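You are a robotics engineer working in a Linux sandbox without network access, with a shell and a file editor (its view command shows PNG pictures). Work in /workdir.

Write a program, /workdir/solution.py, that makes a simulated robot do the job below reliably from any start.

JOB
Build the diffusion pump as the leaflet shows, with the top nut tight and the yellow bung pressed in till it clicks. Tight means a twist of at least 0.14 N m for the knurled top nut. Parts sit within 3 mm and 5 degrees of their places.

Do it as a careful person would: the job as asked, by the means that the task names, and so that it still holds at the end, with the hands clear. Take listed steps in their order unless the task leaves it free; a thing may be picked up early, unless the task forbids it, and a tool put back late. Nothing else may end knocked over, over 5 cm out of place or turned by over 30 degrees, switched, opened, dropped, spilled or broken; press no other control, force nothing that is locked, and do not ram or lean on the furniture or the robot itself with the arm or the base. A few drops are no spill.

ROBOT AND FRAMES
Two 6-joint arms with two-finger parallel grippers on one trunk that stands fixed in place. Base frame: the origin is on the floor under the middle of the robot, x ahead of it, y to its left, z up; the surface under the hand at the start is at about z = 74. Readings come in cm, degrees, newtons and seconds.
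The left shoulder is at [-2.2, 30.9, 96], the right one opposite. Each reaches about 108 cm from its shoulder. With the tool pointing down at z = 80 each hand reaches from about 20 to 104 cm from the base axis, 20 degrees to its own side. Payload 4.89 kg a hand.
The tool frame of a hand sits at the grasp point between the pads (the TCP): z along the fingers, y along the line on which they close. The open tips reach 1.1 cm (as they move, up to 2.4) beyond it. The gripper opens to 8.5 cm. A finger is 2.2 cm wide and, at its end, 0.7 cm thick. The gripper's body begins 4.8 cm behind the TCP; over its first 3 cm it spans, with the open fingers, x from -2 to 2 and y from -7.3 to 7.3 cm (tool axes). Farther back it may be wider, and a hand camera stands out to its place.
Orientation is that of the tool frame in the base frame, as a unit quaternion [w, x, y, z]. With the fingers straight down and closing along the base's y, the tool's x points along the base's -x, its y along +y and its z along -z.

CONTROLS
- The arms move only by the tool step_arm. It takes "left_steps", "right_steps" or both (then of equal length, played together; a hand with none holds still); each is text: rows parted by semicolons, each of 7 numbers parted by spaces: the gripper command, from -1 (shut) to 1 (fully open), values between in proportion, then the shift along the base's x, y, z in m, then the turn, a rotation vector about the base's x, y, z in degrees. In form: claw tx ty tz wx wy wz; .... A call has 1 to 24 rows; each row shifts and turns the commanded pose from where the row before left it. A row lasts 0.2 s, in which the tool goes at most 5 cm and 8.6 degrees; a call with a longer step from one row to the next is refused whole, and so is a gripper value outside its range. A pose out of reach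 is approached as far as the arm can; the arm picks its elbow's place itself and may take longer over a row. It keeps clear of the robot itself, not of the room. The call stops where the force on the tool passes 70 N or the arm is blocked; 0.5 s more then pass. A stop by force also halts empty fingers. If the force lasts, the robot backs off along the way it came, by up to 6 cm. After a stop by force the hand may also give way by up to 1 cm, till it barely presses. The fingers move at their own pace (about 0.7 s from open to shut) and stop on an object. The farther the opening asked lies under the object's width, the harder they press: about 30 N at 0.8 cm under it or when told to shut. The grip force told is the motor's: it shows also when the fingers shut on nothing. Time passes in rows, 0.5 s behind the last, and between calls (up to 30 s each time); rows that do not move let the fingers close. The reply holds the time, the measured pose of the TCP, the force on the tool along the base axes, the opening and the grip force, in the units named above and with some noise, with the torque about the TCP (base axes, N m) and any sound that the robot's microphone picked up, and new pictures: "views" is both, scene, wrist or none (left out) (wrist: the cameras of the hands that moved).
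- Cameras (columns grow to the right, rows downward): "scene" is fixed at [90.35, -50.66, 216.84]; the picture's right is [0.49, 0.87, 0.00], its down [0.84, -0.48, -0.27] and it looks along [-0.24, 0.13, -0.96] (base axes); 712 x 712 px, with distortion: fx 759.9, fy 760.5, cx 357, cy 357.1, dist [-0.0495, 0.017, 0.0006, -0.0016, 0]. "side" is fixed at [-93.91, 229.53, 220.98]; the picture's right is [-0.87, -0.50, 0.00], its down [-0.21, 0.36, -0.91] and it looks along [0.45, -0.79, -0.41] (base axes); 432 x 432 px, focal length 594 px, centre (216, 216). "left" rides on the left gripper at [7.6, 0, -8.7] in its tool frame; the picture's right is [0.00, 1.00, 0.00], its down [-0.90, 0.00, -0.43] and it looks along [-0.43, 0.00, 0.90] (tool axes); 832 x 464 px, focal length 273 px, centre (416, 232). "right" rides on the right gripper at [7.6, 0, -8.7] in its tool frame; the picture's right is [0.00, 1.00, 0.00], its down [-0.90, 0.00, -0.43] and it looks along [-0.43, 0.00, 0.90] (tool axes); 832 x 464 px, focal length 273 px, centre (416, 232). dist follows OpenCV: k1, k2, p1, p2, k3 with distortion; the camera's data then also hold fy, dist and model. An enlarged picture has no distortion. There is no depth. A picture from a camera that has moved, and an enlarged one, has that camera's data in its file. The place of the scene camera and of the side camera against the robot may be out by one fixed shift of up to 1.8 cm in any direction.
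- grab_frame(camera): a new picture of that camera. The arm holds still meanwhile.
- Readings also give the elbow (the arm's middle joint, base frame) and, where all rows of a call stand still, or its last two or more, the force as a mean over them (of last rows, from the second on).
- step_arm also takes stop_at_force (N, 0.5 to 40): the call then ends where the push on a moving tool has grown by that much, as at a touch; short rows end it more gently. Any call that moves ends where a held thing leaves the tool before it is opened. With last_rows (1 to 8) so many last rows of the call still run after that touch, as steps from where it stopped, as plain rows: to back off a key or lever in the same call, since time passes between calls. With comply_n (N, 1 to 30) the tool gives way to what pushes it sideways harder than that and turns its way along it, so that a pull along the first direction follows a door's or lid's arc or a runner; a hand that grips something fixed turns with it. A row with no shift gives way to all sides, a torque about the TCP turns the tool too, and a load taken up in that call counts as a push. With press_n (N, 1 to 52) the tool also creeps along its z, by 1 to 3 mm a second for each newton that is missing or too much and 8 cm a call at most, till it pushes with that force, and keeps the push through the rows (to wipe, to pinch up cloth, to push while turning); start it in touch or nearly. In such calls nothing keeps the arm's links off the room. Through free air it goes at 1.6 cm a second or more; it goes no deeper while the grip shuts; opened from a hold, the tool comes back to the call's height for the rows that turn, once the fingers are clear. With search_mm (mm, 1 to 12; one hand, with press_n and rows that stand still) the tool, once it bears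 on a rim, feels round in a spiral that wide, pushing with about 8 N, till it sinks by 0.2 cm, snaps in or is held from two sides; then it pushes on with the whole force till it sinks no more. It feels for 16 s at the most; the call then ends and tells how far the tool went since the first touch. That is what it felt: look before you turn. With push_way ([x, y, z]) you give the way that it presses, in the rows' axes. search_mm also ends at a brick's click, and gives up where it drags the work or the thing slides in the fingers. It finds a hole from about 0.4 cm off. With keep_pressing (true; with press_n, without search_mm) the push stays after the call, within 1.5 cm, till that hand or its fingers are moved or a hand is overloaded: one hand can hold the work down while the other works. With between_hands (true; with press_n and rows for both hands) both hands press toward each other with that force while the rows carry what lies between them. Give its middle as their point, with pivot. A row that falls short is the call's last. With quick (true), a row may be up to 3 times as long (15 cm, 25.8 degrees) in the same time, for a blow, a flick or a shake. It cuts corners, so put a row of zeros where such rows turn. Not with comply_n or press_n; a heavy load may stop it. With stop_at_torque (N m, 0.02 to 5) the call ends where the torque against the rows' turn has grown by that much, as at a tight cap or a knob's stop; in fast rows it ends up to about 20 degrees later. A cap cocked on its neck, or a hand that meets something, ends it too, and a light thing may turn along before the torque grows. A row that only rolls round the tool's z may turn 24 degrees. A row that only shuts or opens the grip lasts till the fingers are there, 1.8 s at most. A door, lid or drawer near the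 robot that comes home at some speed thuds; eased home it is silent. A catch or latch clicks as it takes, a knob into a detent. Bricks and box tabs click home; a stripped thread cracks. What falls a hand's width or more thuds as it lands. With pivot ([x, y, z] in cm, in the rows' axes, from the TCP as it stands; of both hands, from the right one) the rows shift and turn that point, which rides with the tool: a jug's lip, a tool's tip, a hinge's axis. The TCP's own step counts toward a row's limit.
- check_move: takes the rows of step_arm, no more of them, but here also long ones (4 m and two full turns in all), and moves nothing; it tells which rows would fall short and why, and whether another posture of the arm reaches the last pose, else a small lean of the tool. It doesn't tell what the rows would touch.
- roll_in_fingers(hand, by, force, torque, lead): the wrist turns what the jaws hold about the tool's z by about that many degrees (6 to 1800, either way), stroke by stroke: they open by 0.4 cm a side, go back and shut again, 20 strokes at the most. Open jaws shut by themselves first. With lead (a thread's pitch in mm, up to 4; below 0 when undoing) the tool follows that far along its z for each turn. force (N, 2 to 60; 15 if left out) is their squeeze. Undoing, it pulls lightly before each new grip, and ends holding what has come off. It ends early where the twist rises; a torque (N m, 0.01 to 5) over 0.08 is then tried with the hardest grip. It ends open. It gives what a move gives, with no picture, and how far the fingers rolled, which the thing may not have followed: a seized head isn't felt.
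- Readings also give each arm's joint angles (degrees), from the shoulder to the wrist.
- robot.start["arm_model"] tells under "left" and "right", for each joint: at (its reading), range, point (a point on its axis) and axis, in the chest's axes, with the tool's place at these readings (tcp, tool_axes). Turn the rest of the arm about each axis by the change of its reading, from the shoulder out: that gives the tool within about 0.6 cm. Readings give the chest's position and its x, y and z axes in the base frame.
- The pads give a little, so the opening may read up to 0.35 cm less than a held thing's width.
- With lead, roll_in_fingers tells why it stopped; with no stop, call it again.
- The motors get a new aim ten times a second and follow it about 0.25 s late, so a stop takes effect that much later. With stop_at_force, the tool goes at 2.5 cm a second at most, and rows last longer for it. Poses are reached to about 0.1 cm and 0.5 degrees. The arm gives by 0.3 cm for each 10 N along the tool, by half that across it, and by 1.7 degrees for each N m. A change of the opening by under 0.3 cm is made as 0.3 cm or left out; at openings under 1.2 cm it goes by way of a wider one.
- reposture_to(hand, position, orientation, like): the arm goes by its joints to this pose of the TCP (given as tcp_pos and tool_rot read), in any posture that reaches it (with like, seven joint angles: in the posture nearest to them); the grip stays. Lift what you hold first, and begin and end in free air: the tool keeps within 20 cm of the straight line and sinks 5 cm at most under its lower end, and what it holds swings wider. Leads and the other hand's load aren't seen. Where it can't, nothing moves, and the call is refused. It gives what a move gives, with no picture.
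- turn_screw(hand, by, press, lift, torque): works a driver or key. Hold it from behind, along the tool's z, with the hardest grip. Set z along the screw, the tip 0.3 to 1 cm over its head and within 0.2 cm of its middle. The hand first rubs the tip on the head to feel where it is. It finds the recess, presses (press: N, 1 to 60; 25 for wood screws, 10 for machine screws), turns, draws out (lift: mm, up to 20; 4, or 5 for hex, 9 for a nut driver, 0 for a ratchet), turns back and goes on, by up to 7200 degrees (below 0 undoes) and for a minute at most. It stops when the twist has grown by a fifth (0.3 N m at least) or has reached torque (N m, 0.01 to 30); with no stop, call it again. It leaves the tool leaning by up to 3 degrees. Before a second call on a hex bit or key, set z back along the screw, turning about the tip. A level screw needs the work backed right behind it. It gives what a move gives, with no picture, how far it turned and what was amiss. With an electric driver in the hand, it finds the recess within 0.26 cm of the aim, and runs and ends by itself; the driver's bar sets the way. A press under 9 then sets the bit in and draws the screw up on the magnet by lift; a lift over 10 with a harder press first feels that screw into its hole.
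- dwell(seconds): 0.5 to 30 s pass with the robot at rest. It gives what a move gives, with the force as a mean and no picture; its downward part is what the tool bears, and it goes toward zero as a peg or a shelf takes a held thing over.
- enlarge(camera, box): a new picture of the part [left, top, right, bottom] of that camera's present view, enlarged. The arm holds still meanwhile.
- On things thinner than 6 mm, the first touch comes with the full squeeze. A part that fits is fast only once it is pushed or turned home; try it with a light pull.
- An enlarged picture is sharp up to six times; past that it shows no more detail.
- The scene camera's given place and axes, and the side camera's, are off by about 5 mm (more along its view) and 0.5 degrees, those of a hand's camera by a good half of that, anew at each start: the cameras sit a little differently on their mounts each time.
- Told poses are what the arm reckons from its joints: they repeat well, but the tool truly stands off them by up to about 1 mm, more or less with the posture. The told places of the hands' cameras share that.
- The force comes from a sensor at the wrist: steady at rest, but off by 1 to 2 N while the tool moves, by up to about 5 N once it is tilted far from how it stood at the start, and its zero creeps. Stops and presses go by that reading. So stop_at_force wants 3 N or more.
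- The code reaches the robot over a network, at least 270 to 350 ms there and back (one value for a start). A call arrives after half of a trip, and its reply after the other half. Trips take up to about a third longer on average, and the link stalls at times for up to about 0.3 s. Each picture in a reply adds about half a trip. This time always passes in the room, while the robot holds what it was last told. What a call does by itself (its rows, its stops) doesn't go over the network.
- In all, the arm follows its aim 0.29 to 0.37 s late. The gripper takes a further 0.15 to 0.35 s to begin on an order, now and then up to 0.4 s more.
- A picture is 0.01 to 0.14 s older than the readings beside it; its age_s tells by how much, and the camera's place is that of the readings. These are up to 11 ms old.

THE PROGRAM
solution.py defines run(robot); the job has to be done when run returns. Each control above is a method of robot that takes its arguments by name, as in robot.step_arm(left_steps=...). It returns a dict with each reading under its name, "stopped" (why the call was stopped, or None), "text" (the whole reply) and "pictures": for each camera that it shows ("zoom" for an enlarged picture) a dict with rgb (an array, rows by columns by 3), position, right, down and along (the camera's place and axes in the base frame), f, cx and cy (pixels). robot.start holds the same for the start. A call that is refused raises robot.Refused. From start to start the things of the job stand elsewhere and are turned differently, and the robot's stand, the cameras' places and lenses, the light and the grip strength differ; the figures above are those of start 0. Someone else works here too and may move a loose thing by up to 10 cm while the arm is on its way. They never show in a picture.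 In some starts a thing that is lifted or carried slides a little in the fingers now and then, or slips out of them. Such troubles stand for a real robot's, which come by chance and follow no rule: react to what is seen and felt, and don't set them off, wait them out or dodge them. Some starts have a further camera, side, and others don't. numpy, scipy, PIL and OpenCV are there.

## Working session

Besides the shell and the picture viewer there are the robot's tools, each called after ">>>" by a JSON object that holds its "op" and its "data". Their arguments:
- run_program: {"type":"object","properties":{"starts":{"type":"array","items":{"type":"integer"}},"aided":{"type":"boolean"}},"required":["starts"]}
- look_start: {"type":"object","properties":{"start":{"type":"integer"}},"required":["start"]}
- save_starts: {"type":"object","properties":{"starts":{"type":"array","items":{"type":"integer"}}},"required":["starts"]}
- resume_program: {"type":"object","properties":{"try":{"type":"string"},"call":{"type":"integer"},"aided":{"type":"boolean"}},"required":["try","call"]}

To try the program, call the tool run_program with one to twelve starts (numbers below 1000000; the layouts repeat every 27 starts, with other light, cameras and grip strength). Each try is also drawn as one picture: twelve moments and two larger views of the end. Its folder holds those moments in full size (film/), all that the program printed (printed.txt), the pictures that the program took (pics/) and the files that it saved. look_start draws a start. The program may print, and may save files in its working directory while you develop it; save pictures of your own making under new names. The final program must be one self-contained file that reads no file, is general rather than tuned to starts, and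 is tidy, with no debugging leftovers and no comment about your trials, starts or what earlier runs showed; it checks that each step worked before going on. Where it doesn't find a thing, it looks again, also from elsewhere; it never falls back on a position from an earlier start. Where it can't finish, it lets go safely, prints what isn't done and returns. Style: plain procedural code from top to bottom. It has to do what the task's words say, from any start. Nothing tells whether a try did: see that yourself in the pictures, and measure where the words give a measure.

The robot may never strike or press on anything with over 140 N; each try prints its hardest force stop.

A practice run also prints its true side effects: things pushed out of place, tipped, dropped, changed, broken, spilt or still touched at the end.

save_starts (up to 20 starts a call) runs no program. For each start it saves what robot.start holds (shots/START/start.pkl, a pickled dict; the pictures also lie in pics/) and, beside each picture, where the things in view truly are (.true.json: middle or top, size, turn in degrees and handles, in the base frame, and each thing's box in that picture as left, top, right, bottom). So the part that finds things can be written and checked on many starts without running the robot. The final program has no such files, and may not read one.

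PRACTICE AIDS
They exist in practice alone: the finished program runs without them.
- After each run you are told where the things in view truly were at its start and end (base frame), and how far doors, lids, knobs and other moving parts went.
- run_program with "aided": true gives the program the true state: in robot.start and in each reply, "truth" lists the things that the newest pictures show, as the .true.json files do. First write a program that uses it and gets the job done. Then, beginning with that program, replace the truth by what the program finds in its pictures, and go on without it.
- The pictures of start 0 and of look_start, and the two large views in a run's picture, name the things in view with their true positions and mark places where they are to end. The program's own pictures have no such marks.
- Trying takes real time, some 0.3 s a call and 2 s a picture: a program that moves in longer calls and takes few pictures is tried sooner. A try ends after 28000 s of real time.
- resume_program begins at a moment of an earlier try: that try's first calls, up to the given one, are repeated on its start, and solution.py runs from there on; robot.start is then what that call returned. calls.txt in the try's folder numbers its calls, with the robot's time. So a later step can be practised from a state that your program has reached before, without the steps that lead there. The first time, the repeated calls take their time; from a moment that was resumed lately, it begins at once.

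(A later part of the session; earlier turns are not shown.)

```bash
cd /workdir && cat src/e_find.py
```

```text
# ---------------------------------------------------------------- finding things

def photograph(hand):
    picture = world["robot"].grab_frame(camera=hand)["pictures"][hand]
    return make_view(picture, world["mount"][hand], gap_of(hand))


def close_up(hand, point, size):
    """An enlarged view that shows about this many cm round the point."""
    position, axes = measured(hand)
    eye, camera_axes = mounted((position + axes @ CAMERA_AT, axes @ CAMERA_AXES), world["mount"][hand])
    wide = {"eye": eye, "axes": camera_axes, "f": CAMERA_F, "middle": CAMERA_MIDDLE}
    half = np.clip(size / 2 * pixels_per_cm(wide, point), 40, 225) * CAMERA_MIDDLE / CAMERA_MIDDLE[1]
    middle = np.clip(project(wide, point), half, 2 * CAMERA_MIDDLE - half)
    box = [int(round(value)) for value in (*(middle - half), *(middle + half))]
    picture = world["robot"].enlarge(camera=hand, box=box)["pictures"]["zoom"]
    return make_view(picture, world["mount"][hand], gap_of(hand))


def fit_borders(views, borders, frame, span):
    """The frame in which the borders (start, end, bright side) run between dark and bright, and their contrast."""
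    lines = [np.linspace(start, end, int(np.linalg.norm(np.subtract(end, start)) / 1.5)) for start, end, _ in borders]
    points = np.concatenate(lines)
    sides = np.concatenate([np.tile(border[2], (len(line), 1)) for border, line in zip(borders, lines)])
    for step, angle, width in ((1.6, 4.0, 1.5), (0.5, 1.0, 0.7), (0.15, 0.3, 0.35)):
        frames = frame + grid((span, step), (span, step), (3 * angle, angle))
        total, count = np.zeros(len(frames)), np.zeros(len(frames))
        for view in views:
            light = np.where(view["open"] > 0, np.log(view["rgb"].mean(2) + 10), np.nan)
            for chunk in np.array_split(np.arange(len(frames)), 1 + len(frames) // 2000):
                bright, dark = (lookup(light, project(view, to_base(frames[chunk, None], points + way * sides)), np.nan)
                                for way in (width, -width))
                total[chunk] += np.nansum(np.clip(bright - dark, -0.8, 0.8), 1)
                count[chunk] += np.isfinite(bright - dark).sum(1)
        frame, span = frames[total.argmax()], 1.3 * step
    return frame, total.max() / max(count[total.argmax()], 0.4 * len(points))


def fit_bench(views, frame, span):
    depth, width = 0.6 * BENCH_SIZE[0], BENCH_SIZE[1]
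    borders = [((0, 0, 0), (0, width, 0), (-1, 0, 0)), ((0, 0, 0), (depth, 0, 0), (0, -1, 0)),
               ((0, width, 0), (depth, width, 0), (0, 1, 0))]
    return fit_borders(views, borders, frame, span)


def fit_leaflet(views, frame, span):
    half, rise = LEAFLET_WIDTH / 2, 9.0
    borders = [((0, -half, 0.3), (0, half, 0.3), unit(np.array([LEAFLET_SLOPE, 0, 1])))]
    borders += [((0, y, 0.3), (LEAFLET_SLOPE * rise, y, rise), (0, -np.sign(y), 0)) for y in (-half, half)]
    return fit_borders(views, borders, frame, span)


MAP_SCALE, MAP_LEVEL = 4, 1.2


def map_cells(points, eye=None):
    """Where points lie on the bench map; with an eye, where they hide the bench from it."""
    if eye is not None:
        points = eye + (points - eye) * (eye[2] - BENCH_Z - MAP_LEVEL) / np.maximum(eye[2] - points[..., 2:], 1.0)
    return to_frame(world["bench"], points)[..., 1::-1] * MAP_SCALE


def map_point(cell):
    return to_base(world["bench"], [cell[1] / MAP_SCALE, cell[0] / MAP_SCALE, MAP_LEVEL])


def bench_map(view):
    """The view redrawn as a plan of the bench, and where that plan shows neither furniture nor the boiler."""
    rows, columns = np.mgrid[:BENCH_SIZE[0] * MAP_SCALE, :BENCH_SIZE[1] * MAP_SCALE] / MAP_SCALE
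    points = to_base(world["bench"], np.stack([rows, columns, 0 * rows + MAP_LEVEL], -1))
    pixels = project(view, points).astype(np.float32)
    colours = cv2.remap(view["rgb"], pixels[..., 0], pixels[..., 1], cv2.INTER_LINEAR)
    rays = unit(points - view["eye"])
    seen = lookup(view["open"], pixels) * (rays[..., 2] < -0.42) * (rays @ view["axes"][:, 2] > 0.3)
    seen = cv2.erode(seen.astype(np.uint8), np.ones((5, 5), np.uint8))
    seen[:12], seen[-24:], seen[:, :12], seen[:, -12:] = 0, 0, 0, 0
    blocks = [to_base(world["bench"], [(x, y, z) for x in (FILE_CORNER[0] - 1, BENCH_SIZE[0])
                                       for y in (0, FILE_CORNER[1] + 1) for z in (0, FILE_CORNER[2])])]
    if "leaflet" in world:
        side = [(0, 0), (LEAFLET_DEPTH, 0), (LEAFLET_SLOPE * LEAFLET_HEIGHT, LEAFLET_HEIGHT), (LEAFLET_DEPTH, LEAFLET_HEIGHT / 2)]
        blocks.append(to_base(world["leaflet"], [(x, y * LEAFLET_WIDTH, z) for x, z in side for y in (-0.5, 0.5)]))
    if "boiler" in world:
        blocks.append(to_base(world["boiler"], grid((1, 1), (1, 1), (1, 1)) * [PLATE_X + 0.3, PLATE_Y + 0.3, PLATE_TOP]))
    for block in blocks:
        cover(seen, map_cells(block, view["eye"]), 2)
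    hide(seen, all_posts(world["loose"]), view["eye"])
    return colours, seen


def hide(mask, posts, eye, grow=2):
    for x, y, radius, top in posts:
        ring = radius * heading(np.arange(0, 360, 20.0))
        cover(mask, map_cells(np.concatenate([ring + [x, y, BENCH_Z], ring + [x, y, top]]), eye), grow)


def patches(mask, least):
    """The middles of the mask's patches of at least so many square cm, the largest first."""
    _, _, stats, middles = cv2.connectedComponentsWithStats(mask.astype(np.uint8))
    areas = stats[1:, cv2.CC_STAT_AREA] / MAP_SCALE ** 2
    return [map_point(middles[1 + index]) for index in np.argsort(-areas) if areas[index] >= least]


def standing_out(colours, seen):
    """Where the plan is sharply brighter, or more coloured, than the bench round it."""
    value = colours.max(2)
    ground = cv2.medianBlur(np.where(seen > 0, value, np.median(value[seen > 0])).astype(np.uint8), 11 * MAP_SCALE + 1)
    darkest_near = cv2.erode(np.where(seen > 0, value, 255).astype(np.uint8), np.ones((7, 7), np.uint8))
    bright = (value > 1.25 * ground + 12) & (value > 1.4 * darkest_near + 12)
    marked = (seen > 0) & (bright | (colours[..., 0] - colours[..., 2] > 0.4 * value + 10))
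    return cv2.morphologyEx(marked.astype(np.uint8), cv2.MORPH_CLOSE, np.ones((3, 3), np.uint8))


def find_bench():
    """Finds the bench by its edges, from near the robot. Gives the views."""
    glide("left", REST["left"])
    views = []
    for aside in ([0, 0, 0, 0, 0], [0, 8, 6, 0, -10], [4, 20, 6, 0, -10]):
        glide("right", REST["right"] + aside)
        views.append(photograph("right"))
        bench, contrast = fit_bench(views, np.array([35.0, -80.0, 0.0]), 36)
        if contrast > 0.3:
            world["bench"] = bench
            return views
    raise Trouble("the bench was not found")


def find_leaflet_and_boiler():
    """Finds the leaflet by its edges and the boiler by its blue plate. Gives the views and the boiler's rough foot."""
    views = []
    for spot in ((25, 63, 0), (33, 50, 0), (33, 76, 0), (18, 70, 0)):
        travel("right", np.r_[to_base(world["bench"], spot)[:2], BENCH_Z + 38, 0, 25])
        views.append(photograph("right"))
        middle = to_base(world["bench"], [BENCH_SIZE[0] - 28, BENCH_SIZE[1] / 2, 0])
        world["leaflet"], contrast = fit_leaflet(views, np.r_[middle[:2], world["bench"][2]], 24)
        colours, seen = bench_map(views[-1])
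        blue = (seen > 0) & (colours[..., 2] > 1.4 * colours[..., 0] + 12)
        plates = patches(cv2.morphologyEx(blue.astype(np.uint8), cv2.MORPH_CLOSE, np.ones((35, 35), np.uint8)), 30)
        if contrast > 0.4 and plates:
            foot = np.r_[plates[0][:2], BENCH_Z]
            score, (foot, _) = locate(close_up("right", foot + 4 * UP, 22), "boiler", (foot, UP), 4.0, 1.0)
            if score > 0.35:
                return views, np.r_[foot[:2], BENCH_Z]
    raise Trouble("the leaflet and the boiler were not both found")


def learn_cell():
    """Finds the fixed things, and fits them again once the right camera's place on the hand is known."""
    bench_views = find_bench()
    leaflet_views, foot = find_leaflet_and_boiler()
    measure_boiler(foot)
    for view in bench_views + leaflet_views:
        view["eye"], view["axes"] = mounted(view["told"], world["mount"]["right"])
    world["bench"], _ = fit_bench(bench_views, world["bench"], 3)
    world["leaflet"], _ = fit_leaflet(leaflet_views, world["leaflet"], 3)


def measure_boiler(foot):
    """Looks at the boiler from several sides, to learn its axis and how the right camera sits on the hand."""
    world["boiler"] = np.r_[foot[:2], world["bench"][2] - 90]
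    for swing in (0, 30, -30):
        views = []
        for yaw, back, side, height in ((0, 2, 0, 28), (-90, 2, 0, 23), (0, 2, 7, 22), (90, 2, 0, 23), (0, 0, 0, 20)):
            pose = np.r_[to_base([*foot[:2], yaw + swing], [-back, side, height]), yaw + swing, 0]
            if clearance("right", pose, OPEN) > 1.5:
                travel("right", pose)
                views.append(close_up("right", foot + 8 * UP, 0.7 * height))
        if len(views) >= 3:
            mount, feet, scores = fit_mount(views, foot)
            if min(scores) > 0.45:
                break
    else:
        raise Trouble("the boiler could not be measured")
    angles = np.arange(-180, 180, 1.5)
    ports = PORT_OUT * heading(angles)
    fits = sum(agreement(view, "port", (foot + PORT_TOP * UP, UP), ports, 6.0) for view, foot in zip(views, feet))
    world["mount"]["right"], world["boiler"] = mount, np.r_[feet[-1][:2], angles[fits.argmax()]]


def recognise(hand, point, names, size):
    """Takes a close look at this point and notes which of the parts is there. Gives its name, if any fits."""
    view = close_up(hand, point, size)
    noted = {name: place for name, place in world["loose"].items()
             if name in names and np.linalg.norm(middle_of(name, place) - point) < 2.5}
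    fits = [(GOOD_FIT, None, None)]

    def consider(name, score, place, trust):
        if place[0][2] + underside(name, place[1]) > floor_level(middle_of(name, place)) - 0.3:
            fits.append((score + trust - OFF_COLOUR * (not colour_fits(view, name, place)), name, place))

    for name in names:
        score, place = locate(view, name, resting(name, point, UP), 1.8)
        consider(name, score, top_end_first(view, name, place) if name in world["last seen"] else place, 0.0)
    for name, place in noted.items():
        if perched(name, place):
            consider(name, *locate(view, name, place, 0.6), 0.15)
    if max(fit[0] for fit in fits) < 0.75:
        for name in (name for name in names if name in noted or may_have_fallen(name)):
            spread, trust = (3.0, 0.1) if name == "barrel" else (2.0, -0.05)
            for tilt in FALLEN_TILTS[name]:
                consider(name, *locate_fallen(view, name, point, tilt, spread), trust)
    _, name, place = max(fits, key=lambda fit: fit[0])
    if name:
        note_loose(name, place)
    return name


def may_have_fallen(name):
    return name in world["last seen"] and name not in world["loose"]


def perched(name, place):
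    """Whether the part lies on or leans against something, not in one of the ways that it rests on the bench."""
    foot, axis = place
    return (foot[2] + underside(name, axis) > BENCH_Z + 0.3
            or all(abs(angle_between(axis, UP) - tilt) > 4 for tilt in (0, 180, *FALLEN_TILTS[name])))


def small_parts():
    return [name for name in PARTS if name != "barrel" and name not in world["built"]]


def find_barrel(hand, view, points):
    """Looks whether the barrel stands or lies where it would show at one of these points."""
    fits = []
    for point in points:
        low, *spots = on_level(view, np.tile(project(view, point), (3, 1)), BENCH_Z + np.array([[4.0], [8.0], [12.0]]))
        standing = [resting("barrel", spot, UP) for spot in (low, *spots)]
        fits.append(search(view, "barrel", standing, grid((3.5, 0.3), (3.5, 0.3)), 0.3))
        if may_have_fallen("barrel"):
            fits.append(locate_fallen(view, "barrel", low, 90, 4.5))
    fits = [(score, place) for score, place in fits if score > 0.3 and colour_fits(view, "barrel", place)]
    for _, place in sorted(fits, key=lambda fit: -fit[0])[:2]:
        if measure(hand, "barrel", place):
            return


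def view_size(name):
    return 17 if name == "barrel" else 2 * RADIUS[name] + 4


def measure(hand, name, place):
    """Takes a close look at a part near this place and notes where it is. Tells whether it was there."""
    return recognise(hand, middle_of(name, place), [name] if name == "barrel" else small_parts(), view_size(name)) == name


def learn_left_camera(name, place):
    """Learns how the left camera sits on its hand, from a part that the right camera has measured."""
    view = close_up("left", middle_of(name, place), view_size(name))
    _, seen = locate(view, name, place, 0.9, 0.9)
    score, seen = refine([view], name, seen, TUMBLING[[0, 1, 2, 5]], (8, 5, 3, 2))
    if score > GOOD_FIT + 0.1:
        world["mount"]["left"] = np.r_[(middle_of(name, place) - middle_of(name, seen)) @ view["told"][1], 0, 0, 0]


def note_loose(name, place):
    """Notes a part's place, and forgets any other part that was thought to be there."""
    for other, other_place in list(world["loose"].items()):
        if np.linalg.norm(middle_of(other, other_place) - middle_of(name, place)) < 0.6 * (RADIUS[name] + RADIUS[other]):
            forget(other)
    world["loose"][name] = place


def scan(hand):
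    """Brings the list of loose parts up to date with what the hand's camera sees. Gives the spots that stay unexplained."""
    view = photograph(hand)
    colours, seen = bench_map(view)
    marked = standing_out(colours, seen)

    def unexplained():
        rest = marked.copy()
        hide(rest, [post for item in world["loose"].items() for post in part_posts(*item)], view["eye"], 3)
        return patches(rest, 0.9)

    for name, place in list(world["loose"].items()):
        if name in world["loose"] and plainly_gone(view, seen, marked, name, place) and not measure(hand, name, place):
            forget(name)
    if "barrel" not in world["built"]:
        find_barrel(hand, view, unexplained())
    tried = []
    while len(tried) < 16:
        fresh = [point for point in unexplained() if all(np.linalg.norm(point - old) > 1 for old in tried)]
        if not fresh:
            break
        tried.append(fresh[0])
        recognise(hand, fresh[0], small_parts(), 9)
    return unexplained()


def forget(name):
    if name in world["loose"]:
        world["last seen"][name] = middle_of(name, world["loose"].pop(name))


def plainly_gone(view, seen, marked, name, place):
    """Whether the part's place is in full view and shows no part."""
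    spot, free = np.ones_like(seen), seen.copy()
    hide(spot, part_posts(name, place), view["eye"], 0)
    hide(free, all_posts([name]), view["eye"])
    spot = spot == 0
    return spot.any() and free[spot].mean() > 0.9 and marked[spot].mean() < 0.1


def survey(wanted, yaw, distance):
    """Looks over the bench until the wanted parts are found. Gives the spots that stayed unexplained."""
    spots = [(x, y, 0) for x, y in ((40, 63), (42, 36), (42, 92), (60, 30), (60, 98), (20, 40), (20, 86))]
    lost = [np.r_[world["last seen"][name][:2], BENCH_Z] for name in wanted if name in world["last seen"]]
    odd = []
    for point in lost + list(to_base(world["bench"], spots)):
        if any(name not in world["loose"] for name in wanted) and look_at("right", point, distance, yaw):
            odd += scan("right")
    return odd


def best_perch(views, name, point, span):
    """The best fit of the part within span of the point, on or against anything there, in two of the views."""
    tilts = [tilt for tilt in (0, 15, 30, 50, 70, 90, 130, 150, 165, 180) if tilt <= max(FALLEN_TILTS[name])]
    spots = np.r_[point[:2], 0] + grid((span, 0.3), (span, 0.3))
    skin = np.concatenate([r * heading(np.arange(0, 360, 30.0)) + z * UP for r, z in SECTION[name] + [(0, 0)]])
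    reach = int((span + HEIGHT[name] + RADIUS[name]) / 0.2)
    ground = ground_level(np.r_[point[:2], 0] + grid((0.2 * reach, 0.2), (0.2 * reach, 0.2)), [name]).reshape(2 * reach + 1, -1)
    hits = []
    for axis in np.concatenate([tilted_axes(tilt, 20 if tilt > 20 else 40) for tilt in tilts]):
        feet, around = spots - axis * [1, 1, 0] * HEIGHT[name] / 2, skin @ frame_of(axis).T
        feet[:, 2] = (lookup(ground, (feet[:, None] + around - point)[..., 1::-1] / 0.2 + reach) - around[:, 2]).max(1)
        scores = np.array([agreement(view, name, (np.r_[point[:2], BENCH_Z + 1], axis), feet - np.r_[point[:2], BENCH_Z + 1],
                                     0.3 * pixels_per_cm(view, point)) for view in views])
        best = np.sort(scores, 0)[-2:].sum(0).argmax()
        pair = scores[:, best].argsort()[-2:]
        hits.append((scores[pair, best].sum(), (feet[best], axis), [views[index] for index in pair]))
    fits = [(0.0, None)]
    for _, place, pair in sorted(hits, key=lambda hit: -hit[0])[:12]:
        score, place = refine(pair, name, place, TUMBLING, (9, 6, 4, 3, 2))
        place = top_end_first(pair[1], name, place)
        middle = middle_of(name, place)
        in_the_rod = off_axis(middle) < 1 and middle[2] < BENCH_Z + ROD_TOP
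        if not in_the_rod and all(colour_fits(view, name, place) for view in pair):
            fits.append((score, place))
    return max(fits, key=lambda fit: fit[0])


def hunt(name, point, span):
    """Looks from all sides for a part that may lean on or lie on other things near the point."""
    use("right")
    views = []
    for yaw in (0, 80, 150, -80):
        if look_at("right", point + 2 * UP, 19, yaw, at_hand(name, point)):
            view = close_up("right", point + 2 * UP, 2 * span + 2 * RADIUS[name])
            if all(np.linalg.norm(view["eye"] - other["eye"]) > 4 for other in views):
                views.append(view)
    if len(views) > 1:
        score, place = best_perch(views, name, point, span)
        if score > GOOD_FIT + 0.1:
            world["loose"][name] = place


def find(name, looks):
    """Looks for a part that is not where it was, in ever more places. Tells whether it is known now."""
    for yaw, distance in looks:
        if name in world["loose"]:
            break
        use("right")
        odd = survey([name], yaw, distance)
        last = world["last seen"].get(name, on_axis(BENCH_Z))
        spots = [(on_axis(BENCH_Z), 9.0)]
        for point in sorted(odd, key=lambda point: np.linalg.norm(point - last)):
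            if all(np.linalg.norm(point - other) > 3 for other, _ in spots):
                spots.append((point, 3.0))
        for point, span in spots[:4]:
            if name not in world["loose"]:
                hunt(name, point, span + 3 * (name == "barrel"))
    return name in world["loose"]
```

```bash
cd /workdir && cat src/f_handle.py
```

```text
# ---------------------------------------------------------------- picking up and setting down

def grip_poses(hand, name, place, leans):
    """The poses at which the hand can grip a part at this place, and the way its top then points in the tool frame."""
    foot, axis = place
    poses = poses_toward(hand, foot, leans, np.degrees(np.arctan2(axis[1], axis[0])) if abs(axis[2]) < 0.998 else 0.0)
    crosswise = abs(heading(poses[:, 3] + 90) @ axis)
    poses = poses[(abs(axis[2]) > 0.9) | (crosswise < 0.02) | (crosswise > 0.97) & (name != "barrel")]
    axes = tool_axes(poses)
    along, top = axes[..., 2], axis @ axes
    to_hand_over = (top[:, 2] > 0.9) & (name in NARROW)
    pads = np.select([abs(top[:, 1]) > 0.7, to_hand_over], [HEIGHT[name] / 2, HEIGHT[name] / 2 - 0.85], TIP_LEVEL[name] + 0.7)
    tips = foot + pads[:, None] * axis + 0.7 * along
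    overhang = TIP_LEVEL[name] - 0.25 + 1.1 * abs(top[:, 0]) - (tips - foot) @ axis
    tips += (np.maximum(overhang, 0) * (top[:, 2] < -0.5))[:, None] * axis
    lowest = foot[2] + underside(name, axis) + (0.3 if perched(name, place) else 0.15)
    tips[:, 2] = np.maximum(tips[:, 2], lowest + 1.1 * abs(axes[:, 2, 0]))
    poses[:, :3] = tips - finger_reach(grip_width(name, top))[:, None] * along
    return poses, top


def slant_in_hand(top):
    """By how many degrees a part's top points away from the palm."""
    return np.degrees(np.arccos(np.clip(-top[..., 2], -1, 1)))


def detour(hand, name, top):
    """A cost for the handling that has to follow a grip before the part can go on to the pump."""
    slant, square = slant_in_hand(top), abs(top[..., 1]) < 0.08
    ways = [(slant < 4) & (hand == "right"), slant < STEEPEST + SETTLES[name], slant > 174]
    return np.select([square & way for way in ways], [0, 60, 120], 200)


def approach_room(hand, poses, gap, without):
    """The least room on the way down to each pose and up again."""
    way = [backed_off(poses, back, rise) for back in (0, 1.5, 3.5, 6, HOVER) for rise in (0, LIFT)]
    return clearance(hand, way, gap, without=without).min(0)


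def choose_grip(name, place):
    """The cost, hand, pose and opening of the grip that suits the part best; a cost of infinity if none is free."""
    without = at_hand(name, place[0])
    best = (np.inf, None, None, None)
    for hand, leans, least in (("right", (0,), 0), ("right", (15, 30, 45, -15, -30, -45), 60), ("left", (0, 15, 30, 45, -15, -30, -45), 150)):
        if best[0] < least:
            continue
        poses, top = grip_poses(hand, name, place, leans)
        widths = grip_width(name, top)
        blind = ~in_sight(backed_off(poses, HOVER), middle_of(name, place), without)
        costs = detour(hand, name, top) + 90 * (hand == "left") + 150 * blind + abs(poses[:, 4]) / 2 + abs(poses[:, 3]) / 10
        costs += sum(40 * (abs(poses[:, 3] - yaw) < 25) for *tried, yaw in world["failed grips"] if tried == [name, hand])
        for width in np.unique(widths):
            for slack, narrow in ((2.4, 0), (1.3, 13), (0.7, 60)):
                chosen, gap = np.flatnonzero(widths == width), min(width + slack, OPEN)
                room = approach_room(hand, poses[chosen], gap, without)
                cost = costs[chosen] + narrow + 50 * np.maximum(1.3 - room, 0) + np.select([room < -0.1, room < 0.15], [np.inf, 200], 0)
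                if cost.min() < best[0]:
                    best = (cost.min(), hand, poses[chosen[cost.argmin()]], gap)
    return best


def like_places(name):
    """The part's place, and the same end for end if it lies on its side and its ends look alike."""
    place = world["loose"][name]
    return [place, end_for_end(name, place)] if name in SAME_BOTH_WAYS and abs(place[1][2]) < 0.7 else [place]


def hover_over(name):
    """Brings a hand over the part and measures it there. Gives the hand, its pose for the grip and the part's place."""
    for _ in range(4):
        _, hand, pose, gap, planned = min(((*choose_grip(name, place), place) for place in like_places(name)), key=lambda grip: grip[0])
        if hand is None:
            raise Trouble("no hand can get at it")
        use(hand)
        set_gap(hand, gap)
        travel(hand, backed_off(pose, HOVER))
        if not world["mount"][hand].any():
            learn_left_camera(name, planned)
        scan(hand)
        if name not in world["loose"] or not measure(hand, name, world["loose"][name]):
            world["failed grips"].append((name, hand, pose[3]))
            forget(name)
            raise Trouble("it is not where it was")
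        place = min(like_places(name), key=lambda place: angle_between(place[1], planned[1]))
        if np.linalg.norm(place[0] - planned[0]) < 1.2 and angle_between(place[1], planned[1]) < 10:
            poses, _ = grip_poses(hand, name, place, [pose[4]])
            pose = poses[abs(poses[:, 3] - pose[3]).argmin()]
            if approach_room(hand, pose[None], gap, at_hand(name, place[0]))[0] > -0.15:
                return hand, pose, place
    raise Trouble("it does not keep its place")


def shut_on(hand, name, place):
    """Grips the part between the fingers, checks its width and notes how it sits."""
    position, axes = measured(hand)
    middle = (middle_of(name, place) - position) @ axes * [1, 0, 1]
    opening = gap_of(hand)
    set_gap(hand, 0)
    found = gap_of(hand)
    tops = [turn(yaw * UP) @ place[1] @ axes for yaw in ((0, 90) if perched(name, place) and name != "barrel" else (0,))]
    top = min(tops, key=lambda top: abs(found - grip_width(name, top)))
    if abs(found - grip_width(name, top) + 0.05) > 0.3:
        set_gap(hand, opening)
        raise Trouble(f"the fingers shut to {found:.1f} cm, which is not its width")
    top = unit(top * np.select([abs(top[1]) < 0.08, abs(top[1]) > 0.7], [np.array([1, 0, 1]), np.array([0, 1, 0])], 1))
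    world["held"][hand] = name, middle - top * HEIGHT[name] / 2, top


def take(name):
    """Grips the part where it lies. Gives the hand that holds it."""
    hand, pose, place = hover_over(name)
    glide(hand, backed_off(pose, HOVER))
    try:
        touched = feel_to(hand, backed_off(pose, 0.8), 5) or feel_to(hand, pose, 5, 0.2)
        if touched and np.linalg.norm(pose_of(hand)[:3] - pose[:3]) > 0.25:
            raise Trouble("the fingers met something on the way down")
        shut_on(hand, name, place)
    except Trouble:
        glide(hand, backed_off(pose, HOVER), 0.5)
        if measure(hand, name, place):
            world["failed grips"].append((name, hand, pose[3]))
            hunt(name, np.r_[middle_of(name, place)[:2], BENCH_Z], 3.0)
        else:
            forget(name)
        raise
    forget(name)
    return hand


def lift(hand):
    """Lifts the part; by feel past the boiler's side port, and draws it out if it catches under that."""
    pose = pose_of(hand)
    rise, step = (PORT_TOP + 0.5, 0.25) if off_axis(pose) < PORT_OUT + 5 else (LIFT, 0.5)
    for _ in range(3):
        if not feel_to(hand, backed_off(pose, 0, rise), 10, step):
            return glide(hand, backed_off(pose, HOVER, LIFT), 0.6)
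        ways = backed_off(pose, 0, 0.2) + np.pad(1.5 * heading(np.arange(0, 360, 15.0)), ((0, 0), (0, 2)))
        pose = ways[clearance(hand, ways, gap_of(hand), world["held"][hand]).argmax()]
        feel_to(hand, pose, 10, step)
    set_gap(hand, gap_of(hand) + 1)
    feel_to(hand, backed_off(pose, HOVER), 10)
    raise Trouble("it is caught under something")


def held_place(hand):
    _, foot, axis = world["held"][hand]
    position, axes = measured(hand)
    return position + axes @ foot, axes @ axis


def measure_held(hand):
    """Finds how the part sits in the fingers now. Tells whether it could be made out."""
    name, _, top = world["held"][hand]
    position, axes = measured(hand)
    place = held_place(hand)
    if name == "barrel":
        view = close_up(hand, place[0] + 9.5 * place[1], 15)
    else:
        view = close_up(hand, middle_of(name, place), 2 * RADIUS[name] + 3)
    shifts, nod = np.pad(axes.T, ((0, 0), (0, 3))), np.r_[0, 0, 0, 3 * axes[:, 1]]
    _, steady = search(view, name, [place], grid((0.4, 0.04), (0.2, 0.04)) @ axes.T, 0.05)
    steady_score, steady = refine([view], name, steady, shifts[:2])
    pivot = position + axes[:, 2] * (finger_reach(grip_width(name, top)) - 0.7)
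    tilts = [turn(angle * axes[:, 1]) for angle in (np.arange(-84, 85, 3) if name == "barrel" else np.arange(-36, 37, 6))]
    _, slid = search(view, name, [(pivot + tilt @ (place[0] - pivot), tilt @ place[1]) for tilt in tilts],
                     grid((1.5, 0.1), (0.15 if world["mount"][hand].any() else 0.6, 0.15), (1.6, 0.16)) @ axes.T, 0.1)
    score, slid = max((refine([view], name, start, np.vstack([shifts, nod]), (8, 5, 3, 2)) for start in (steady, slid)),
                      key=lambda fit: fit[0])
    moved = abs((slid[0] - steady[0]) @ axes[:, 2]) > 0.22 or angle_between(slid[1], steady[1]) > (0.7 if name == "barrel" else 2.5)
    if not (score > steady_score + 0.12 or moved and score > steady_score):
        score, slid = steady_score, steady
    if score > 0.3:
        world["held"][hand] = name, (slid[0] - position) @ axes, slid[1] @ axes
    return score > 0.3


def lean_for(hand, tilt):
    """The hand's lean at which the held part is tilted so far from upright."""
    top = world["held"][hand][2]
    return 0.0 if abs(top[1]) > 0.7 else (np.degrees(np.arctan2(-top[0], -top[2])) - tilt + 180) % 360 - 180


def carrying(hand, point, yaw=None, tilt=0.0):
    """The poses, or the one at this yaw, at which the held part has this tilt and would rest on the point."""
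    name, foot, top = world["held"][hand]
    lean = lean_for(hand, tilt)
    poses = poses_toward(hand, point, [lean]) if yaw is None else np.r_[point, yaw, lean]
    axis = tool_axes([0, 0, 0, 0, lean]) @ top
    poses[..., :3] -= tool_axes(poses) @ (foot + top * HEIGHT[name] / 2) + (underside(name, axis) - axis[2] * HEIGHT[name] / 2) * UP
    return poses


def settled(name, spot, axis):
    """The place that a part takes when it is let go on this spot with its top pointing this way."""
    return resting(name, spot, np.sign(axis[2]) * UP if abs(axis[2]) > 0.6 else unit(axis * [1, 1, 0]))


def free_spot(hand, tilt):
    """A spot and a yaw at which the hand can leave the part where the right hand has an easy grip on it."""
    name, _, top = world["held"][hand]
    spots = to_base(world["bench"], grid((15, 3), (36, 3)) + [30, BENCH_SIZE[1] / 2, 0])
    spots = spots[free_space(spots + 0.5 * UP) > OUTERMOST[name] + 4 + HEIGHT[name] / 2 * (abs(tilt) > 5)]
    ways = np.linalg.norm(spots - pose_of(hand)[:3], axis=1) + 1.5 * np.linalg.norm(spots - on_axis(BENCH_Z), axis=1)
    for spot in spots[np.argsort(ways)]:
        poses = carrying(hand, spot + 0.6 * UP, None, tilt)[::4]
        poses = poses[approach_room(hand, poses, OPEN, ()) > 1.5]
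        for pose in sorted(poses, key=lambda pose: abs(pose[3] - pose_of(hand)[3])):
            place = settled(name, spot, tool_axes(pose) @ top)
            regrips, tops = grip_poses("right", name, place, (0,) if place[1][2] else (-45, 45))
            easy = detour("right", name, tops) <= 120
            if (approach_room("right", regrips[easy], OPEN, ()) > 1.5).sum() >= min(4, easy.sum() / 4):
                return spot, pose[3]
    raise Trouble("there is no free spot to put it on")


def set_down(hand):
    """Puts the held part on a free spot of the bench, so that it stands if the hand can lean that far, and lets go."""
    name = world["held"][hand][0]
    lean = lean_for(hand, 0)
    tilt = lean - np.clip(lean, -STEEPEST, STEEPEST)
    if abs(tilt) > SETTLES[name] + 3:
        tilt = min((180, 90, -90), key=lambda tilt: abs(lean_for(hand, tilt)))
    spot, yaw = free_spot(hand, tilt)
    use(hand)
    travel(hand, backed_off(carrying(hand, spot, yaw, tilt), HOVER, LIFT))
    for height in (3 * LIFT, 2 * LIFT):
        measure_held(hand)
        if abs(lean_for(hand, tilt)) > STEEPEST + 4:
            raise Trouble("it has turned in the fingers")
        glide(hand, carrying(hand, spot + height * UP, yaw, tilt), 0.6)
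    if not feel_to(hand, carrying(hand, spot + 1.3 * UP, yaw, tilt), 4):
        feel_to(hand, carrying(hand, spot - 1.0 * UP, yaw, tilt), 4, 0.12)
    world["loose"][name] = settled(name, spot, held_place(hand)[1])
    set_gap(hand, gap_of(hand) + 2.4)
    glide(hand, backed_off(pose_of(hand), HOVER), 0.6)


def meeting_place():
    """A point low over the bench, far from its edges, and a yaw at which the two hands have room to face each other."""
    spots = grid((9, 3), (18, 3), (6, 2)) + [21, 91, 26]
    spots = spots[np.argsort(np.linalg.norm((spots - [27, 80, 16]) * [1, 1, 3], axis=1))]
    poses = np.array([[*spot, yaw, 90] for spot in to_base(world["bench"], spots) for yaw in (40, 30, 50)])
    free = True
    for hand in OTHER:
        way = np.array([backed_off(poses * [1, 1, 1, 1, ARM_SIDE[hand]], back, -2) for back in (-2, 6, 12, 18)])
        free &= (clearance(hand, way, OPEN).min(0) > 2) & (free_space(way[..., :3]).min(0) > 10)
    if not free.any():
        raise Trouble("there is no room for the hands to meet")
    return poses[free][0, :3], poses[free][0, 3]


def hand_over(giver):
    """Passes a part that is held by its foot to the other hand, which takes it by its top. Gives that hand."""
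    taker, name = OTHER[giver], world["held"][giver][0]
    point, yaw = meeting_place()
    use(giver)
    travel(giver, carrying(giver, point, yaw, 90 * ARM_SIDE[giver]))
    measure_held(giver)
    if slant_in_hand(world["held"][giver][2]) < 173:
        raise Trouble("it has turned in the fingers")
    glide(giver, carrying(giver, point, yaw, 90 * ARM_SIDE[giver]), 0.5)
    foot, axis = held_place(giver)
    covered = (measured(giver)[0] - foot) @ axis + finger_reach(gap_of(giver))
    level = max(TIP_LEVEL[name], covered + 0.25) if name in NARROW else TIP_LEVEL[name]
    grip = np.r_[foot + axis * (level + finger_reach(WIDTH[name])), yaw, 90 * ARM_SIDE[taker]]
    ready, crossed = backed_off(grip, 11), tool_axes(grip) @ turn(90 * UP)
    set_gap(taker, WIDTH[name] + 2.4)
    travel(taker, ready)
    try:
        steer(taker, ready[:3], crossed, 14)
        check_hold(giver)
        if steer(taker, backed_off(grip, 3)[:3], crossed, 16, stop_at_force=5) or steer(taker, grip[:3], crossed, 12, stop_at_force=5):
            raise Trouble("the hands met something")
        shut_on(taker, name, (foot, axis))
        set_gap(giver, gap_of(giver) + 2.4)
    finally:
        for axes in (crossed, tool_axes(ready)):
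            if steer(taker, ready[:3], axes, 14):
                steer(taker, ready[:3], axes, 14)
    check_hold(taker)
    glide(giver, backed_off(pose_of(giver), 6))
    return taker


def move_aside(name):
    hand = take(name)
    lift(hand)
    set_down(hand)
```

```bash
cd /workdir && cat src/g_build.py src/z_debug.py
```

```text
# ---------------------------------------------------------------- building

def entry_height(name):
    """The height at which the part's foot first meets the pump."""
    return max([BENCH_Z + ROD_TOP] + [SEAT[built] + HEIGHT[built] for built in world["built"]])


def lowest_foot(name):
    """How low the hand takes the part's foot: to its seat, its thread or its catch, unless the palm would meet the rod."""
    if name == "top nut":
        return BENCH_Z + ROD_TOP - 0.5
    if name == "bung":
        return entry_height(name) - 0.1
    palm_limit = BENCH_Z + ROD_TOP - 4.3 - carrying("right", on_axis(0), 0)[2]
    return max(SEAT[name], palm_limit)


def choose_yaw(name):
    """The yaw at which the hand has room to lower the part on to the pump, as near to straight ahead as may be."""
    poses = np.stack([carrying("right", on_axis(z)) for z in np.linspace(lowest_foot(name), entry_height(name) + 3, 6)])
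    room = clearance("right", poses, min(WIDTH[name] + 1.4, OPEN), without=["pump"]).min(0)
    if room.max() < 0.3:
        raise Trouble("there is no room for the hand over the pump")
    return poses[0, (abs(poses[0, :, 3]) / 10 + 50 * np.maximum(1.5 - room, 0)).argmin(), 3]


def descend(name, shift, yaw):
    """Feels its way down the pump's axis, slowly where the part enters and where it seats. Gives how far short it stopped."""
    entry, lowest = entry_height(name), lowest_foot(name)
    threaded = entry - 0.7 - SKIRT_HOLLOW * ("skirt" in name)
    for z, step, force in ((threaded, 0.13, 10), (lowest + 0.6, 0.4, 10), (lowest - 0.3, 0.13, 6)):
        z = max(z, lowest - 0.3)
        if z < held_place("right")[0][2] - 0.05 and feel_to("right", carrying("right", on_axis(z) + shift, yaw), force, step):
            break
    return held_place("right")[0][2] - lowest


def lower_on(name):
    """Lowers the held part over the rod until it is as low as the hand can take it."""
    entry = entry_height(name)
    yaw = choose_yaw(name)
    use("right")
    travel("right", carrying("right", on_axis(entry + 3), yaw))
    for ahead, aside in ((0, 0), (0, 0), (0.15, 0), (-0.15, 0), (0, 0.13), (0, -0.13), (0.28, 0), (-0.28, 0)):
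        if not measure_held("right"):
            raise Trouble("it can't be made out in the fingers")
        _, foot, top = world["held"]["right"]
        if slant_in_hand(top) > 20 or abs(foot[0]) > 1.5 + 0.2 * HEIGHT[name]:
            raise Trouble("it has slid too far in the fingers")
        shift = ahead * heading(yaw) + aside * heading(yaw + 90)
        glide("right", carrying("right", on_axis(entry + 0.9) + shift, yaw), 0.4)
        too_high = descend(name, shift, yaw)
        past_thread = name == "top nut" and too_high < -0.15
        if too_high < (0.2 if name == "top nut" else 0.35) and not past_thread:
            return
        glide("right", carrying("right", on_axis(entry + 3) + shift, yaw), 0.4)
        if past_thread:
            world["held"]["right"] = name, *end_for_end(name, (foot, top))
            raise Trouble("its thread does not catch this way up")
        print(f"{name}: caught {too_high:.1f} cm too high")
    raise Trouble("it does not go on")


def tighten_nut():
    """Rolls the nut down its thread until the twist has risen to the torque."""
    height = held_place("right")[0][2] + TIP_LEVEL["top nut"] + finger_reach(WIDTH["top nut"])
    set_gap("right", WIDTH["top nut"] + 0.9)
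    glide("right", np.r_[on_axis(height), pose_of("right")[3], 0], 0.3)
    for _ in range(6):
        reply = call("roll_in_fingers", hand="right", by=1800, lead=NUT_PITCH_MM, torque=NUT_TORQUE, force=20)
        if "torque asked for" in str(reply["stopped"]):
            return
        if gap_of("right") < WIDTH["top nut"] - 0.6:
            break
    raise Trouble("it did not come tight")


def press_bung():
    """Presses the bung in until it clicks."""
    for force in (35, 45, 52):
        reply = call("step_arm", right_steps=";".join(["-1 0 0 0 0 0 0"] * 8), press_n=force, push_way=[0, 0, -1])
        if "snap" in reply["text"] or "click" in reply["text"]:
            return
    raise Trouble("it did not click")


def finish(name):
    """Tightens or presses home what needs it, opens the fingers and lifts the hand off the pump."""
    world["last seen"][name] = on_axis(SEAT[name])
    try:
        if name == "top nut":
            tighten_nut()
        if name == "bung":
            press_bung()
    finally:
        set_gap("right", WIDTH[name] + 1.4)
        pose = pose_of("right")
        glide("right", np.r_[pose[:2], max(entry_height(name), SEAT[name] + HEIGHT[name]) + 6.5, pose[3:]], 0.6)
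        set_gap("right", OPEN)


def height_on_pump(name):
    """How far over its seat the present view shows the part on the pump's axis; None where it is not seen there."""
    seat = on_axis(SEAT[name])
    view = close_up("right", seat + 0.8 * HEIGHT[name] * UP, 15 if name == "barrel" else 2 * RADIUS[name] + 3.5)
    score, place = search(view, name, [(seat + 0.6 * UP, UP)], grid((0.08, 0.04), (0.08, 0.04), (0.85, 0.05)), 0.04)
    return place[0][2] - seat[2] if score - OFF_COLOUR * (not colour_fits(view, name, place)) > GOOD_FIT else None


def seek_on_pump(name, here):
    """How far over its seat the part is seen, from here if that is asked, or else from other sides."""
    over = height_on_pump(name) if here else None
    for yaw in (0, 80, -80):
        if over is None and look_at("right", on_axis(SEAT[name] + HEIGHT[name]), 15, yaw, ["pump"]):
            over = height_on_pump(name)
    return over


def clear_way(name):
    """Moves the nearest other part aside that a hand can get at."""
    middle = middle_of(name, world["loose"][name])
    distance = {other: np.linalg.norm((middle_of(other, place) - middle)[:2]) - HEIGHT[other]
                for other, place in world["loose"].items() if other != name}
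    for other in sorted(distance, key=distance.get):
        if distance[other] < 10 and choose_grip(other, world["loose"][other])[1]:
            return move_aside(other)
    forget(name)
    raise Trouble("no hand can get at it")


def find_in_barrel(name):
    """Lifts the barrel aside, in case the part has fallen into it. Tells whether the part is known now."""
    if "barrel" not in world["loose"] or not may_have_fallen(name):
        return False
    spot = middle_of("barrel", world["loose"]["barrel"])
    move_aside("barrel")
    world["last seen"][name] = spot
    return find(name, LOOKS[:1])


def advance(name):
    """Takes the part one stage nearer to its place. Tells whether it was let go of on the pump."""
    for hand in OTHER:
        if world["held"][hand]:
            set_down(hand)
    if all(choose_grip(name, place)[1] is None for place in like_places(name)):
        clear_way(name)
        return False
    hand = take(name)
    if hand == "right" and name in FASTENED and off_axis(held_place(hand)[0]) < 0.4:
        finish(name)
        return True
    lift(hand)
    if slant_in_hand(world["held"][hand][2]) > 174:
        hand = hand_over(hand)
    if detour(hand, name, world["held"][hand][2]) > 0:
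        set_down(hand)
        return False
    lower_on(name)
    finish(name)
    return True


def fit_part(name):
    """Takes one part from the bench to its place, and looks for it anew after a mishap."""
    let_go_on_pump = False
    for _ in range(16):
        try:
            if name not in world["loose"] and not any(world["held"].values()):
                use("right")
                at_pump = name in world["last seen"] and off_axis(world["last seen"][name]) < 3
                over = seek_on_pump(name, let_go_on_pump) if at_pump else None
                if over is not None and over < 0.3 and (let_go_on_pump or name not in FASTENED):
                    return
                if over is not None:
                    world["loose"][name] = on_axis(SEAT[name] + over), UP
                if not (find(name, LOOKS[:2]) or find_in_barrel(name) or find(name, LOOKS[2:])):
                    break
            let_go_on_pump = False
            let_go_on_pump = advance(name)
        except (Trouble, world["robot"].Refused) as trouble:
            print(f"{name}: {trouble}")
    if not let_go_on_pump:
        raise Trouble(f"the {name} could not be fitted")
    print(f"{name}: it was felt to go on and is seen nowhere else")


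def withdraw():
    """Puts down whatever is held and takes both hands away from the bench."""
    for hand in OTHER:
        if world["held"][hand]:
            set_down(hand)
    for hand in OTHER:
        travel(hand, REST[hand])


def run(robot):
    world.update({"robot": robot, "reply": robot.start, "built": [], "loose": {}, "last seen": {}, "failed grips": [],
                  "held": dict.fromkeys(OTHER), "claw": dict.fromkeys(OTHER, 1.0),
                  "mount": dict.fromkeys(OTHER, np.zeros(6))})
    try:
        learn_cell()
        for yaw, distance in LOOKS:
            survey(PARTS, yaw, distance)
        for name in PARTS:
            fit_part(name)
            world["built"].append(name)
            print(f"{name}: in place")
    except (Trouble, robot.Refused) as trouble:
        print(f"Stopped: {trouble}. Not done: {', '.join(name for name in PARTS if name not in world['built'])}.")
    try:
        if "bench" in world:
            withdraw()
    except (Trouble, robot.Refused) as trouble:
        print(f"The hands could not be withdrawn: {trouble}.")


# ---- debug layer
import pickle, time, os, builtins
np.set_printoptions(precision=2, suppress=True, linewidth=200)
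NM={'splash plate':'splash plate','large chimney':'large chimney','large jet skirt':'large skirt','medium chimney':'medium chimney','medium jet skirt':'medium skirt','small chimney':'small chimney','small jet skirt':'small skirt','copper cold cap':'cold cap','pump barrel':'barrel','knurled top nut':'top nut','inlet bung':'bung'}
DBG={'truth':{},'n':0,'log':open('log.txt','w'),'calls':0}
def log(*a):
    builtins.print(f"[{DBG['calls']} {world['reply']['t']:.0f}]",*a,file=DBG['log'],flush=True)
def print(*a):
    log('>>',*a)
    if 'in place' not in str(a[0]): builtins.print(*a)
def tr(name):
    t=DBG['truth'].get(name); return '' if t is None else f"TRUE {t['centre']} {t['tilt']}"
class Spy:
    def __init__(s,r): s.r=r;s.start=r.start;s.Refused=r.Refused
    def __getattr__(s,k):
        def f(**kw):
            r=getattr(s.r,k)(**kw);DBG['calls']+=1
            for t in r.get('truth',[]) or []:
                n=NM.get(t['name'],t['name']);o=DBG['truth'].get(n)
                held=[h[0] for h in world['held'].values() if h]
                if o and n not in held and n!=DBG.get('part') and np.linalg.norm(np.subtract(o['centre'],t['centre']))>.3 and n not in world['built']: log('   truth moved',n,o['centre'],t['centre'],t['tilt'])
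                DBG['truth'][n]=t
            heard=[l for l in r['text'].split('\n') if l.startswith('heard')]
            if r.get('stopped') or heard: log('   ',k,str(r.get('stopped')).replace('the force on the tool changed by as much as was asked','FORCE').split('; the commanded')[0],heard,*[r.get(('left' if 'left_steps' in kw else 'right')+q) for q in('_tcp_pos','_ft_force','_torque','_finger_gap')])
            return r
        return f
_make_view=make_view
def make_view(picture,mount,gap):
    v=_make_view(picture,mount,gap);DBG['n']+=1;v['id']=DBG['n'];DBG['view']=v
    os.makedirs('views',exist_ok=True)
    pic={k:(cv2.imencode('.jpg',x[...,::-1],[1,96])[1] if k=='rgb' else x) for k,x in picture.items()}
    pickle.dump((pic,mount,gap,{k:x for k,x in world.items() if k not in('robot','solids','reply')},{k:x for k,x in world['reply'].items() if k not in('pictures','text','arm_model')},dict(DBG['truth'])),open(f"views/{DBG['n']:03d}.pkl",'wb'))
    return v
def wrap(fn,after):
    g=globals();f=g[fn]
    def w(*a,**k):
        r=f(*a,**k);after(r,*a,**k);return r
    g[fn]=w
SC=[]
wrap('refine',lambda r,v,n,*a,**k:SC.append((round(float(r[0]),2),n)))
def sc(top=3):
    s=sorted(SC,reverse=True)[:top] if top else list(SC);SC.clear();return f"v{DBG['n']} "+' '.join(f'{n}:{x}' for x,n in s)
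wrap('fit_borders',lambda r,*a:log('borders',r[0],round(r[1],2)))
wrap('fit_mount',lambda r,*a:log('mount',r[0],r[1][-1],np.array(r[2]),sc()))
wrap('measure_boiler',lambda r,*a:log('boiler',world['boiler']))
wrap('recognise',lambda r,h,p,*a:log('  recognise',h,p,r,sc(),*((middle_of(r,world['loose'][r]),world['loose'][r][1],tr(r)) if r else ())))
wrap('choose_grip',lambda r,n,p:log('grip',n,r))
wrap('best_perch',lambda r,v,n,p,s:log('>> perch',n,p,s,[x['id'] for x in v],round(r[0],2),r[1] and (middle_of(n,r[1]),r[1][1]),tr(n),sc()))
wrap('learn_left_camera',lambda r,*a:log('>> left camera',world['mount']['left'],sc()))
wrap('meeting_place',lambda r:log('>> meet',r))
wrap('hand_over',lambda r,h:log('>> handed',r,world['held'][r]))
wrap('shut_on',lambda r,h,n,p:log('  shut',h,n,pose_of(h),gap_of(h),world['held'][h][1:]))
wrap('look_at',lambda r,*a:log('look',pose_of(a[0]),r))
def _held(r,h):
    n,f,a=world['held'][h];p,A=measured(h)
    log('  held',n,f-[0,0,TIP_LEVEL[n]+finger_reach(WIDTH[n])],'tilt',round(float(np.degrees(np.arctan2(-a[0],-a[2]))),1),sc(0),'mid',p+A@(f+a*HEIGHT[n]/2),tr(n),'gap',gap_of(h))
wrap('measure_held',_held)
wrap('lower_on',lambda r,n:log('  lowered',n,held_place('right')[0],round(lowest_foot(n),2),world['reply']['right_ft_force']))
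LAST={}
wrap('search',lambda r,*a:LAST.update(s=round(float(r[0]),2)))
wrap('height_on_pump',lambda r,n:log('  seat',n,r if r is None else round(r,2),LAST['s'],sc(),tr(n)))
wrap('set_down',lambda r,h:log('>> set down',h,pose_of(h)))
_fit=fit_part
def fit_part(n):
    DBG['part']=n;return _fit(n)
_run=run
def run(robot):
    t=time.time();_run(Spy(robot));builtins.print('built',len(world['built']),'t',world['reply']['t'],'views',DBG['n'],'real',round(time.time()-t))
```

>>> {"op": "run_program", "data": {"starts": [33,41], "aided": true}}

```text
start 33: the program ran to its end; ended at 1067 s after 432 calls; force stops 0; side effects: none; picture: runs/022_start33/film.png
truly, at the start (base frame, cm): splash plate middle [48.2, -15.7, 74.4], turned 131.0 degrees; large chimney middle [61.3, 5.4, 75.2], turned -90.0 degrees; large jet skirt middle [46.0, -54.2, 74.7], turned -143.0 degrees; medium chimney middle [73.3, -42.1, 75.1], turned 99.0 degrees; medium jet skirt middle [76.0, -53.1, 74.7], turned -34.0 degrees; small chimney middle [56.8, -43.2, 75.0], turned 24.0 degrees; small jet skirt middle [92.4, -54.8, 74.7], turned 83.0 degrees; copper cold cap middle [68.3, -42.9, 74.8], turned -2.0 degrees; pump barrel middle [55.0, -24.6, 80.2], turned -8.0 degrees; knurled top nut middle [80.8, -58.9, 74.6], turned 1.0 degrees; inlet bung middle [63.8, -54.0, 75.2], turned -8.0 degrees
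truly, at the end (base frame, cm): splash plate middle [66.6, -31.0, 77.8], turned 138.0 degrees; large chimney middle [66.6, -31.0, 79.5], turned -90.0 degrees; large jet skirt middle [66.6, -30.9, 80.5], turned -141.0 degrees; medium chimney middle [66.5, -31.0, 82.4], turned 99.0 degrees; medium jet skirt middle [66.7, -31.0, 83.3], turned -50.0 degrees; small chimney middle [66.6, -30.9, 85.1], turned 24.0 degrees; copper cold cap middle [66.6, -30.9, 87.5], turned 51.0 degrees; pump barrel middle [66.6, -31.0, 83.6], turned -11.0 degrees; knurled top nut middle [66.6, -31.0, 87.3], turned -43.0 degrees; inlet bung middle [66.6, -31.0, 90.3], turned -7.0 degrees
splash plate: the splash plate slipped out of the fingers
medium skirt: the medium skirt slipped out of the fingers
small skirt: the small skirt slipped out of the fingers
small skirt: the small skirt slipped out of the fingers
small skirt: the small skirt slipped out of the fingers
small skirt: the small skirt slipped out of the fingers
barrel: the barrel slipped out of the fingers
built 11 t 1066.4 views 115 real 510

start 41: the program ran to its end; ended at 979 s after 379 calls; force stops 0; side effects: none; picture: runs/022_start41/film.png
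truly, at the start (base frame, cm): splash plate middle [59.2, -25.6, 74.4], turned 136.0 degrees; large chimney middle [63.6, -6.0, 75.2], turned 40.0 degrees; large jet skirt middle [74.3, -28.2, 74.7], turned 42.0 degrees; medium chimney middle [61.7, -39.8, 75.1], turned -88.0 degrees; medium jet skirt middle [52.2, -64.5, 74.7], turned -161.0 degrees; small chimney middle [75.3, -17.9, 75.0], turned -15.0 degrees; small jet skirt middle [50.9, -38.5, 74.7], turned -171.0 degrees; copper cold cap middle [64.4, -53.8, 74.8], turned 142.0 degrees; pump barrel middle [64.6, -15.4, 80.2], turned -5.0 degrees; knurled top nut middle [75.1, -73.8, 74.6], turned 15.0 degrees; inlet bung middle [72.6, -46.0, 75.2], turned 46.0 degrees
truly, at the end (base frame, cm): splash plate middle [66.6, -31.0, 77.8], turned 140.0 degrees; large chimney middle [66.7, -31.0, 79.5], turned 72.0 degrees; large jet skirt middle [66.6, -31.0, 80.5], turned 46.0 degrees; medium chimney middle [66.6, -30.9, 82.4], turned -107.0 degrees; medium jet skirt middle [66.7, -31.0, 83.3], turned -161.0 degrees; small jet skirt middle [66.6, -31.0, 85.9], turned 134.0 degrees; copper cold cap middle [66.7, -30.9, 87.5], turned 142.0 degrees; pump barrel middle [66.6, -31.0, 83.6], turned -5.0 degrees; knurled top nut middle [66.6, -31.0, 87.3], turned -24.0 degrees; inlet bung middle [66.6, -31.0, 90.3], turned 46.0 degrees
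medium chimney: the medium chimney slipped out of the fingers
medium skirt: the medium skirt slipped out of the fingers
small skirt: the small skirt slipped out of the fingers
top nut: the top nut slipped out of the fingers
top nut: the top nut slipped out of the fingers
built 11 t 979.2 views 89 real 465
```

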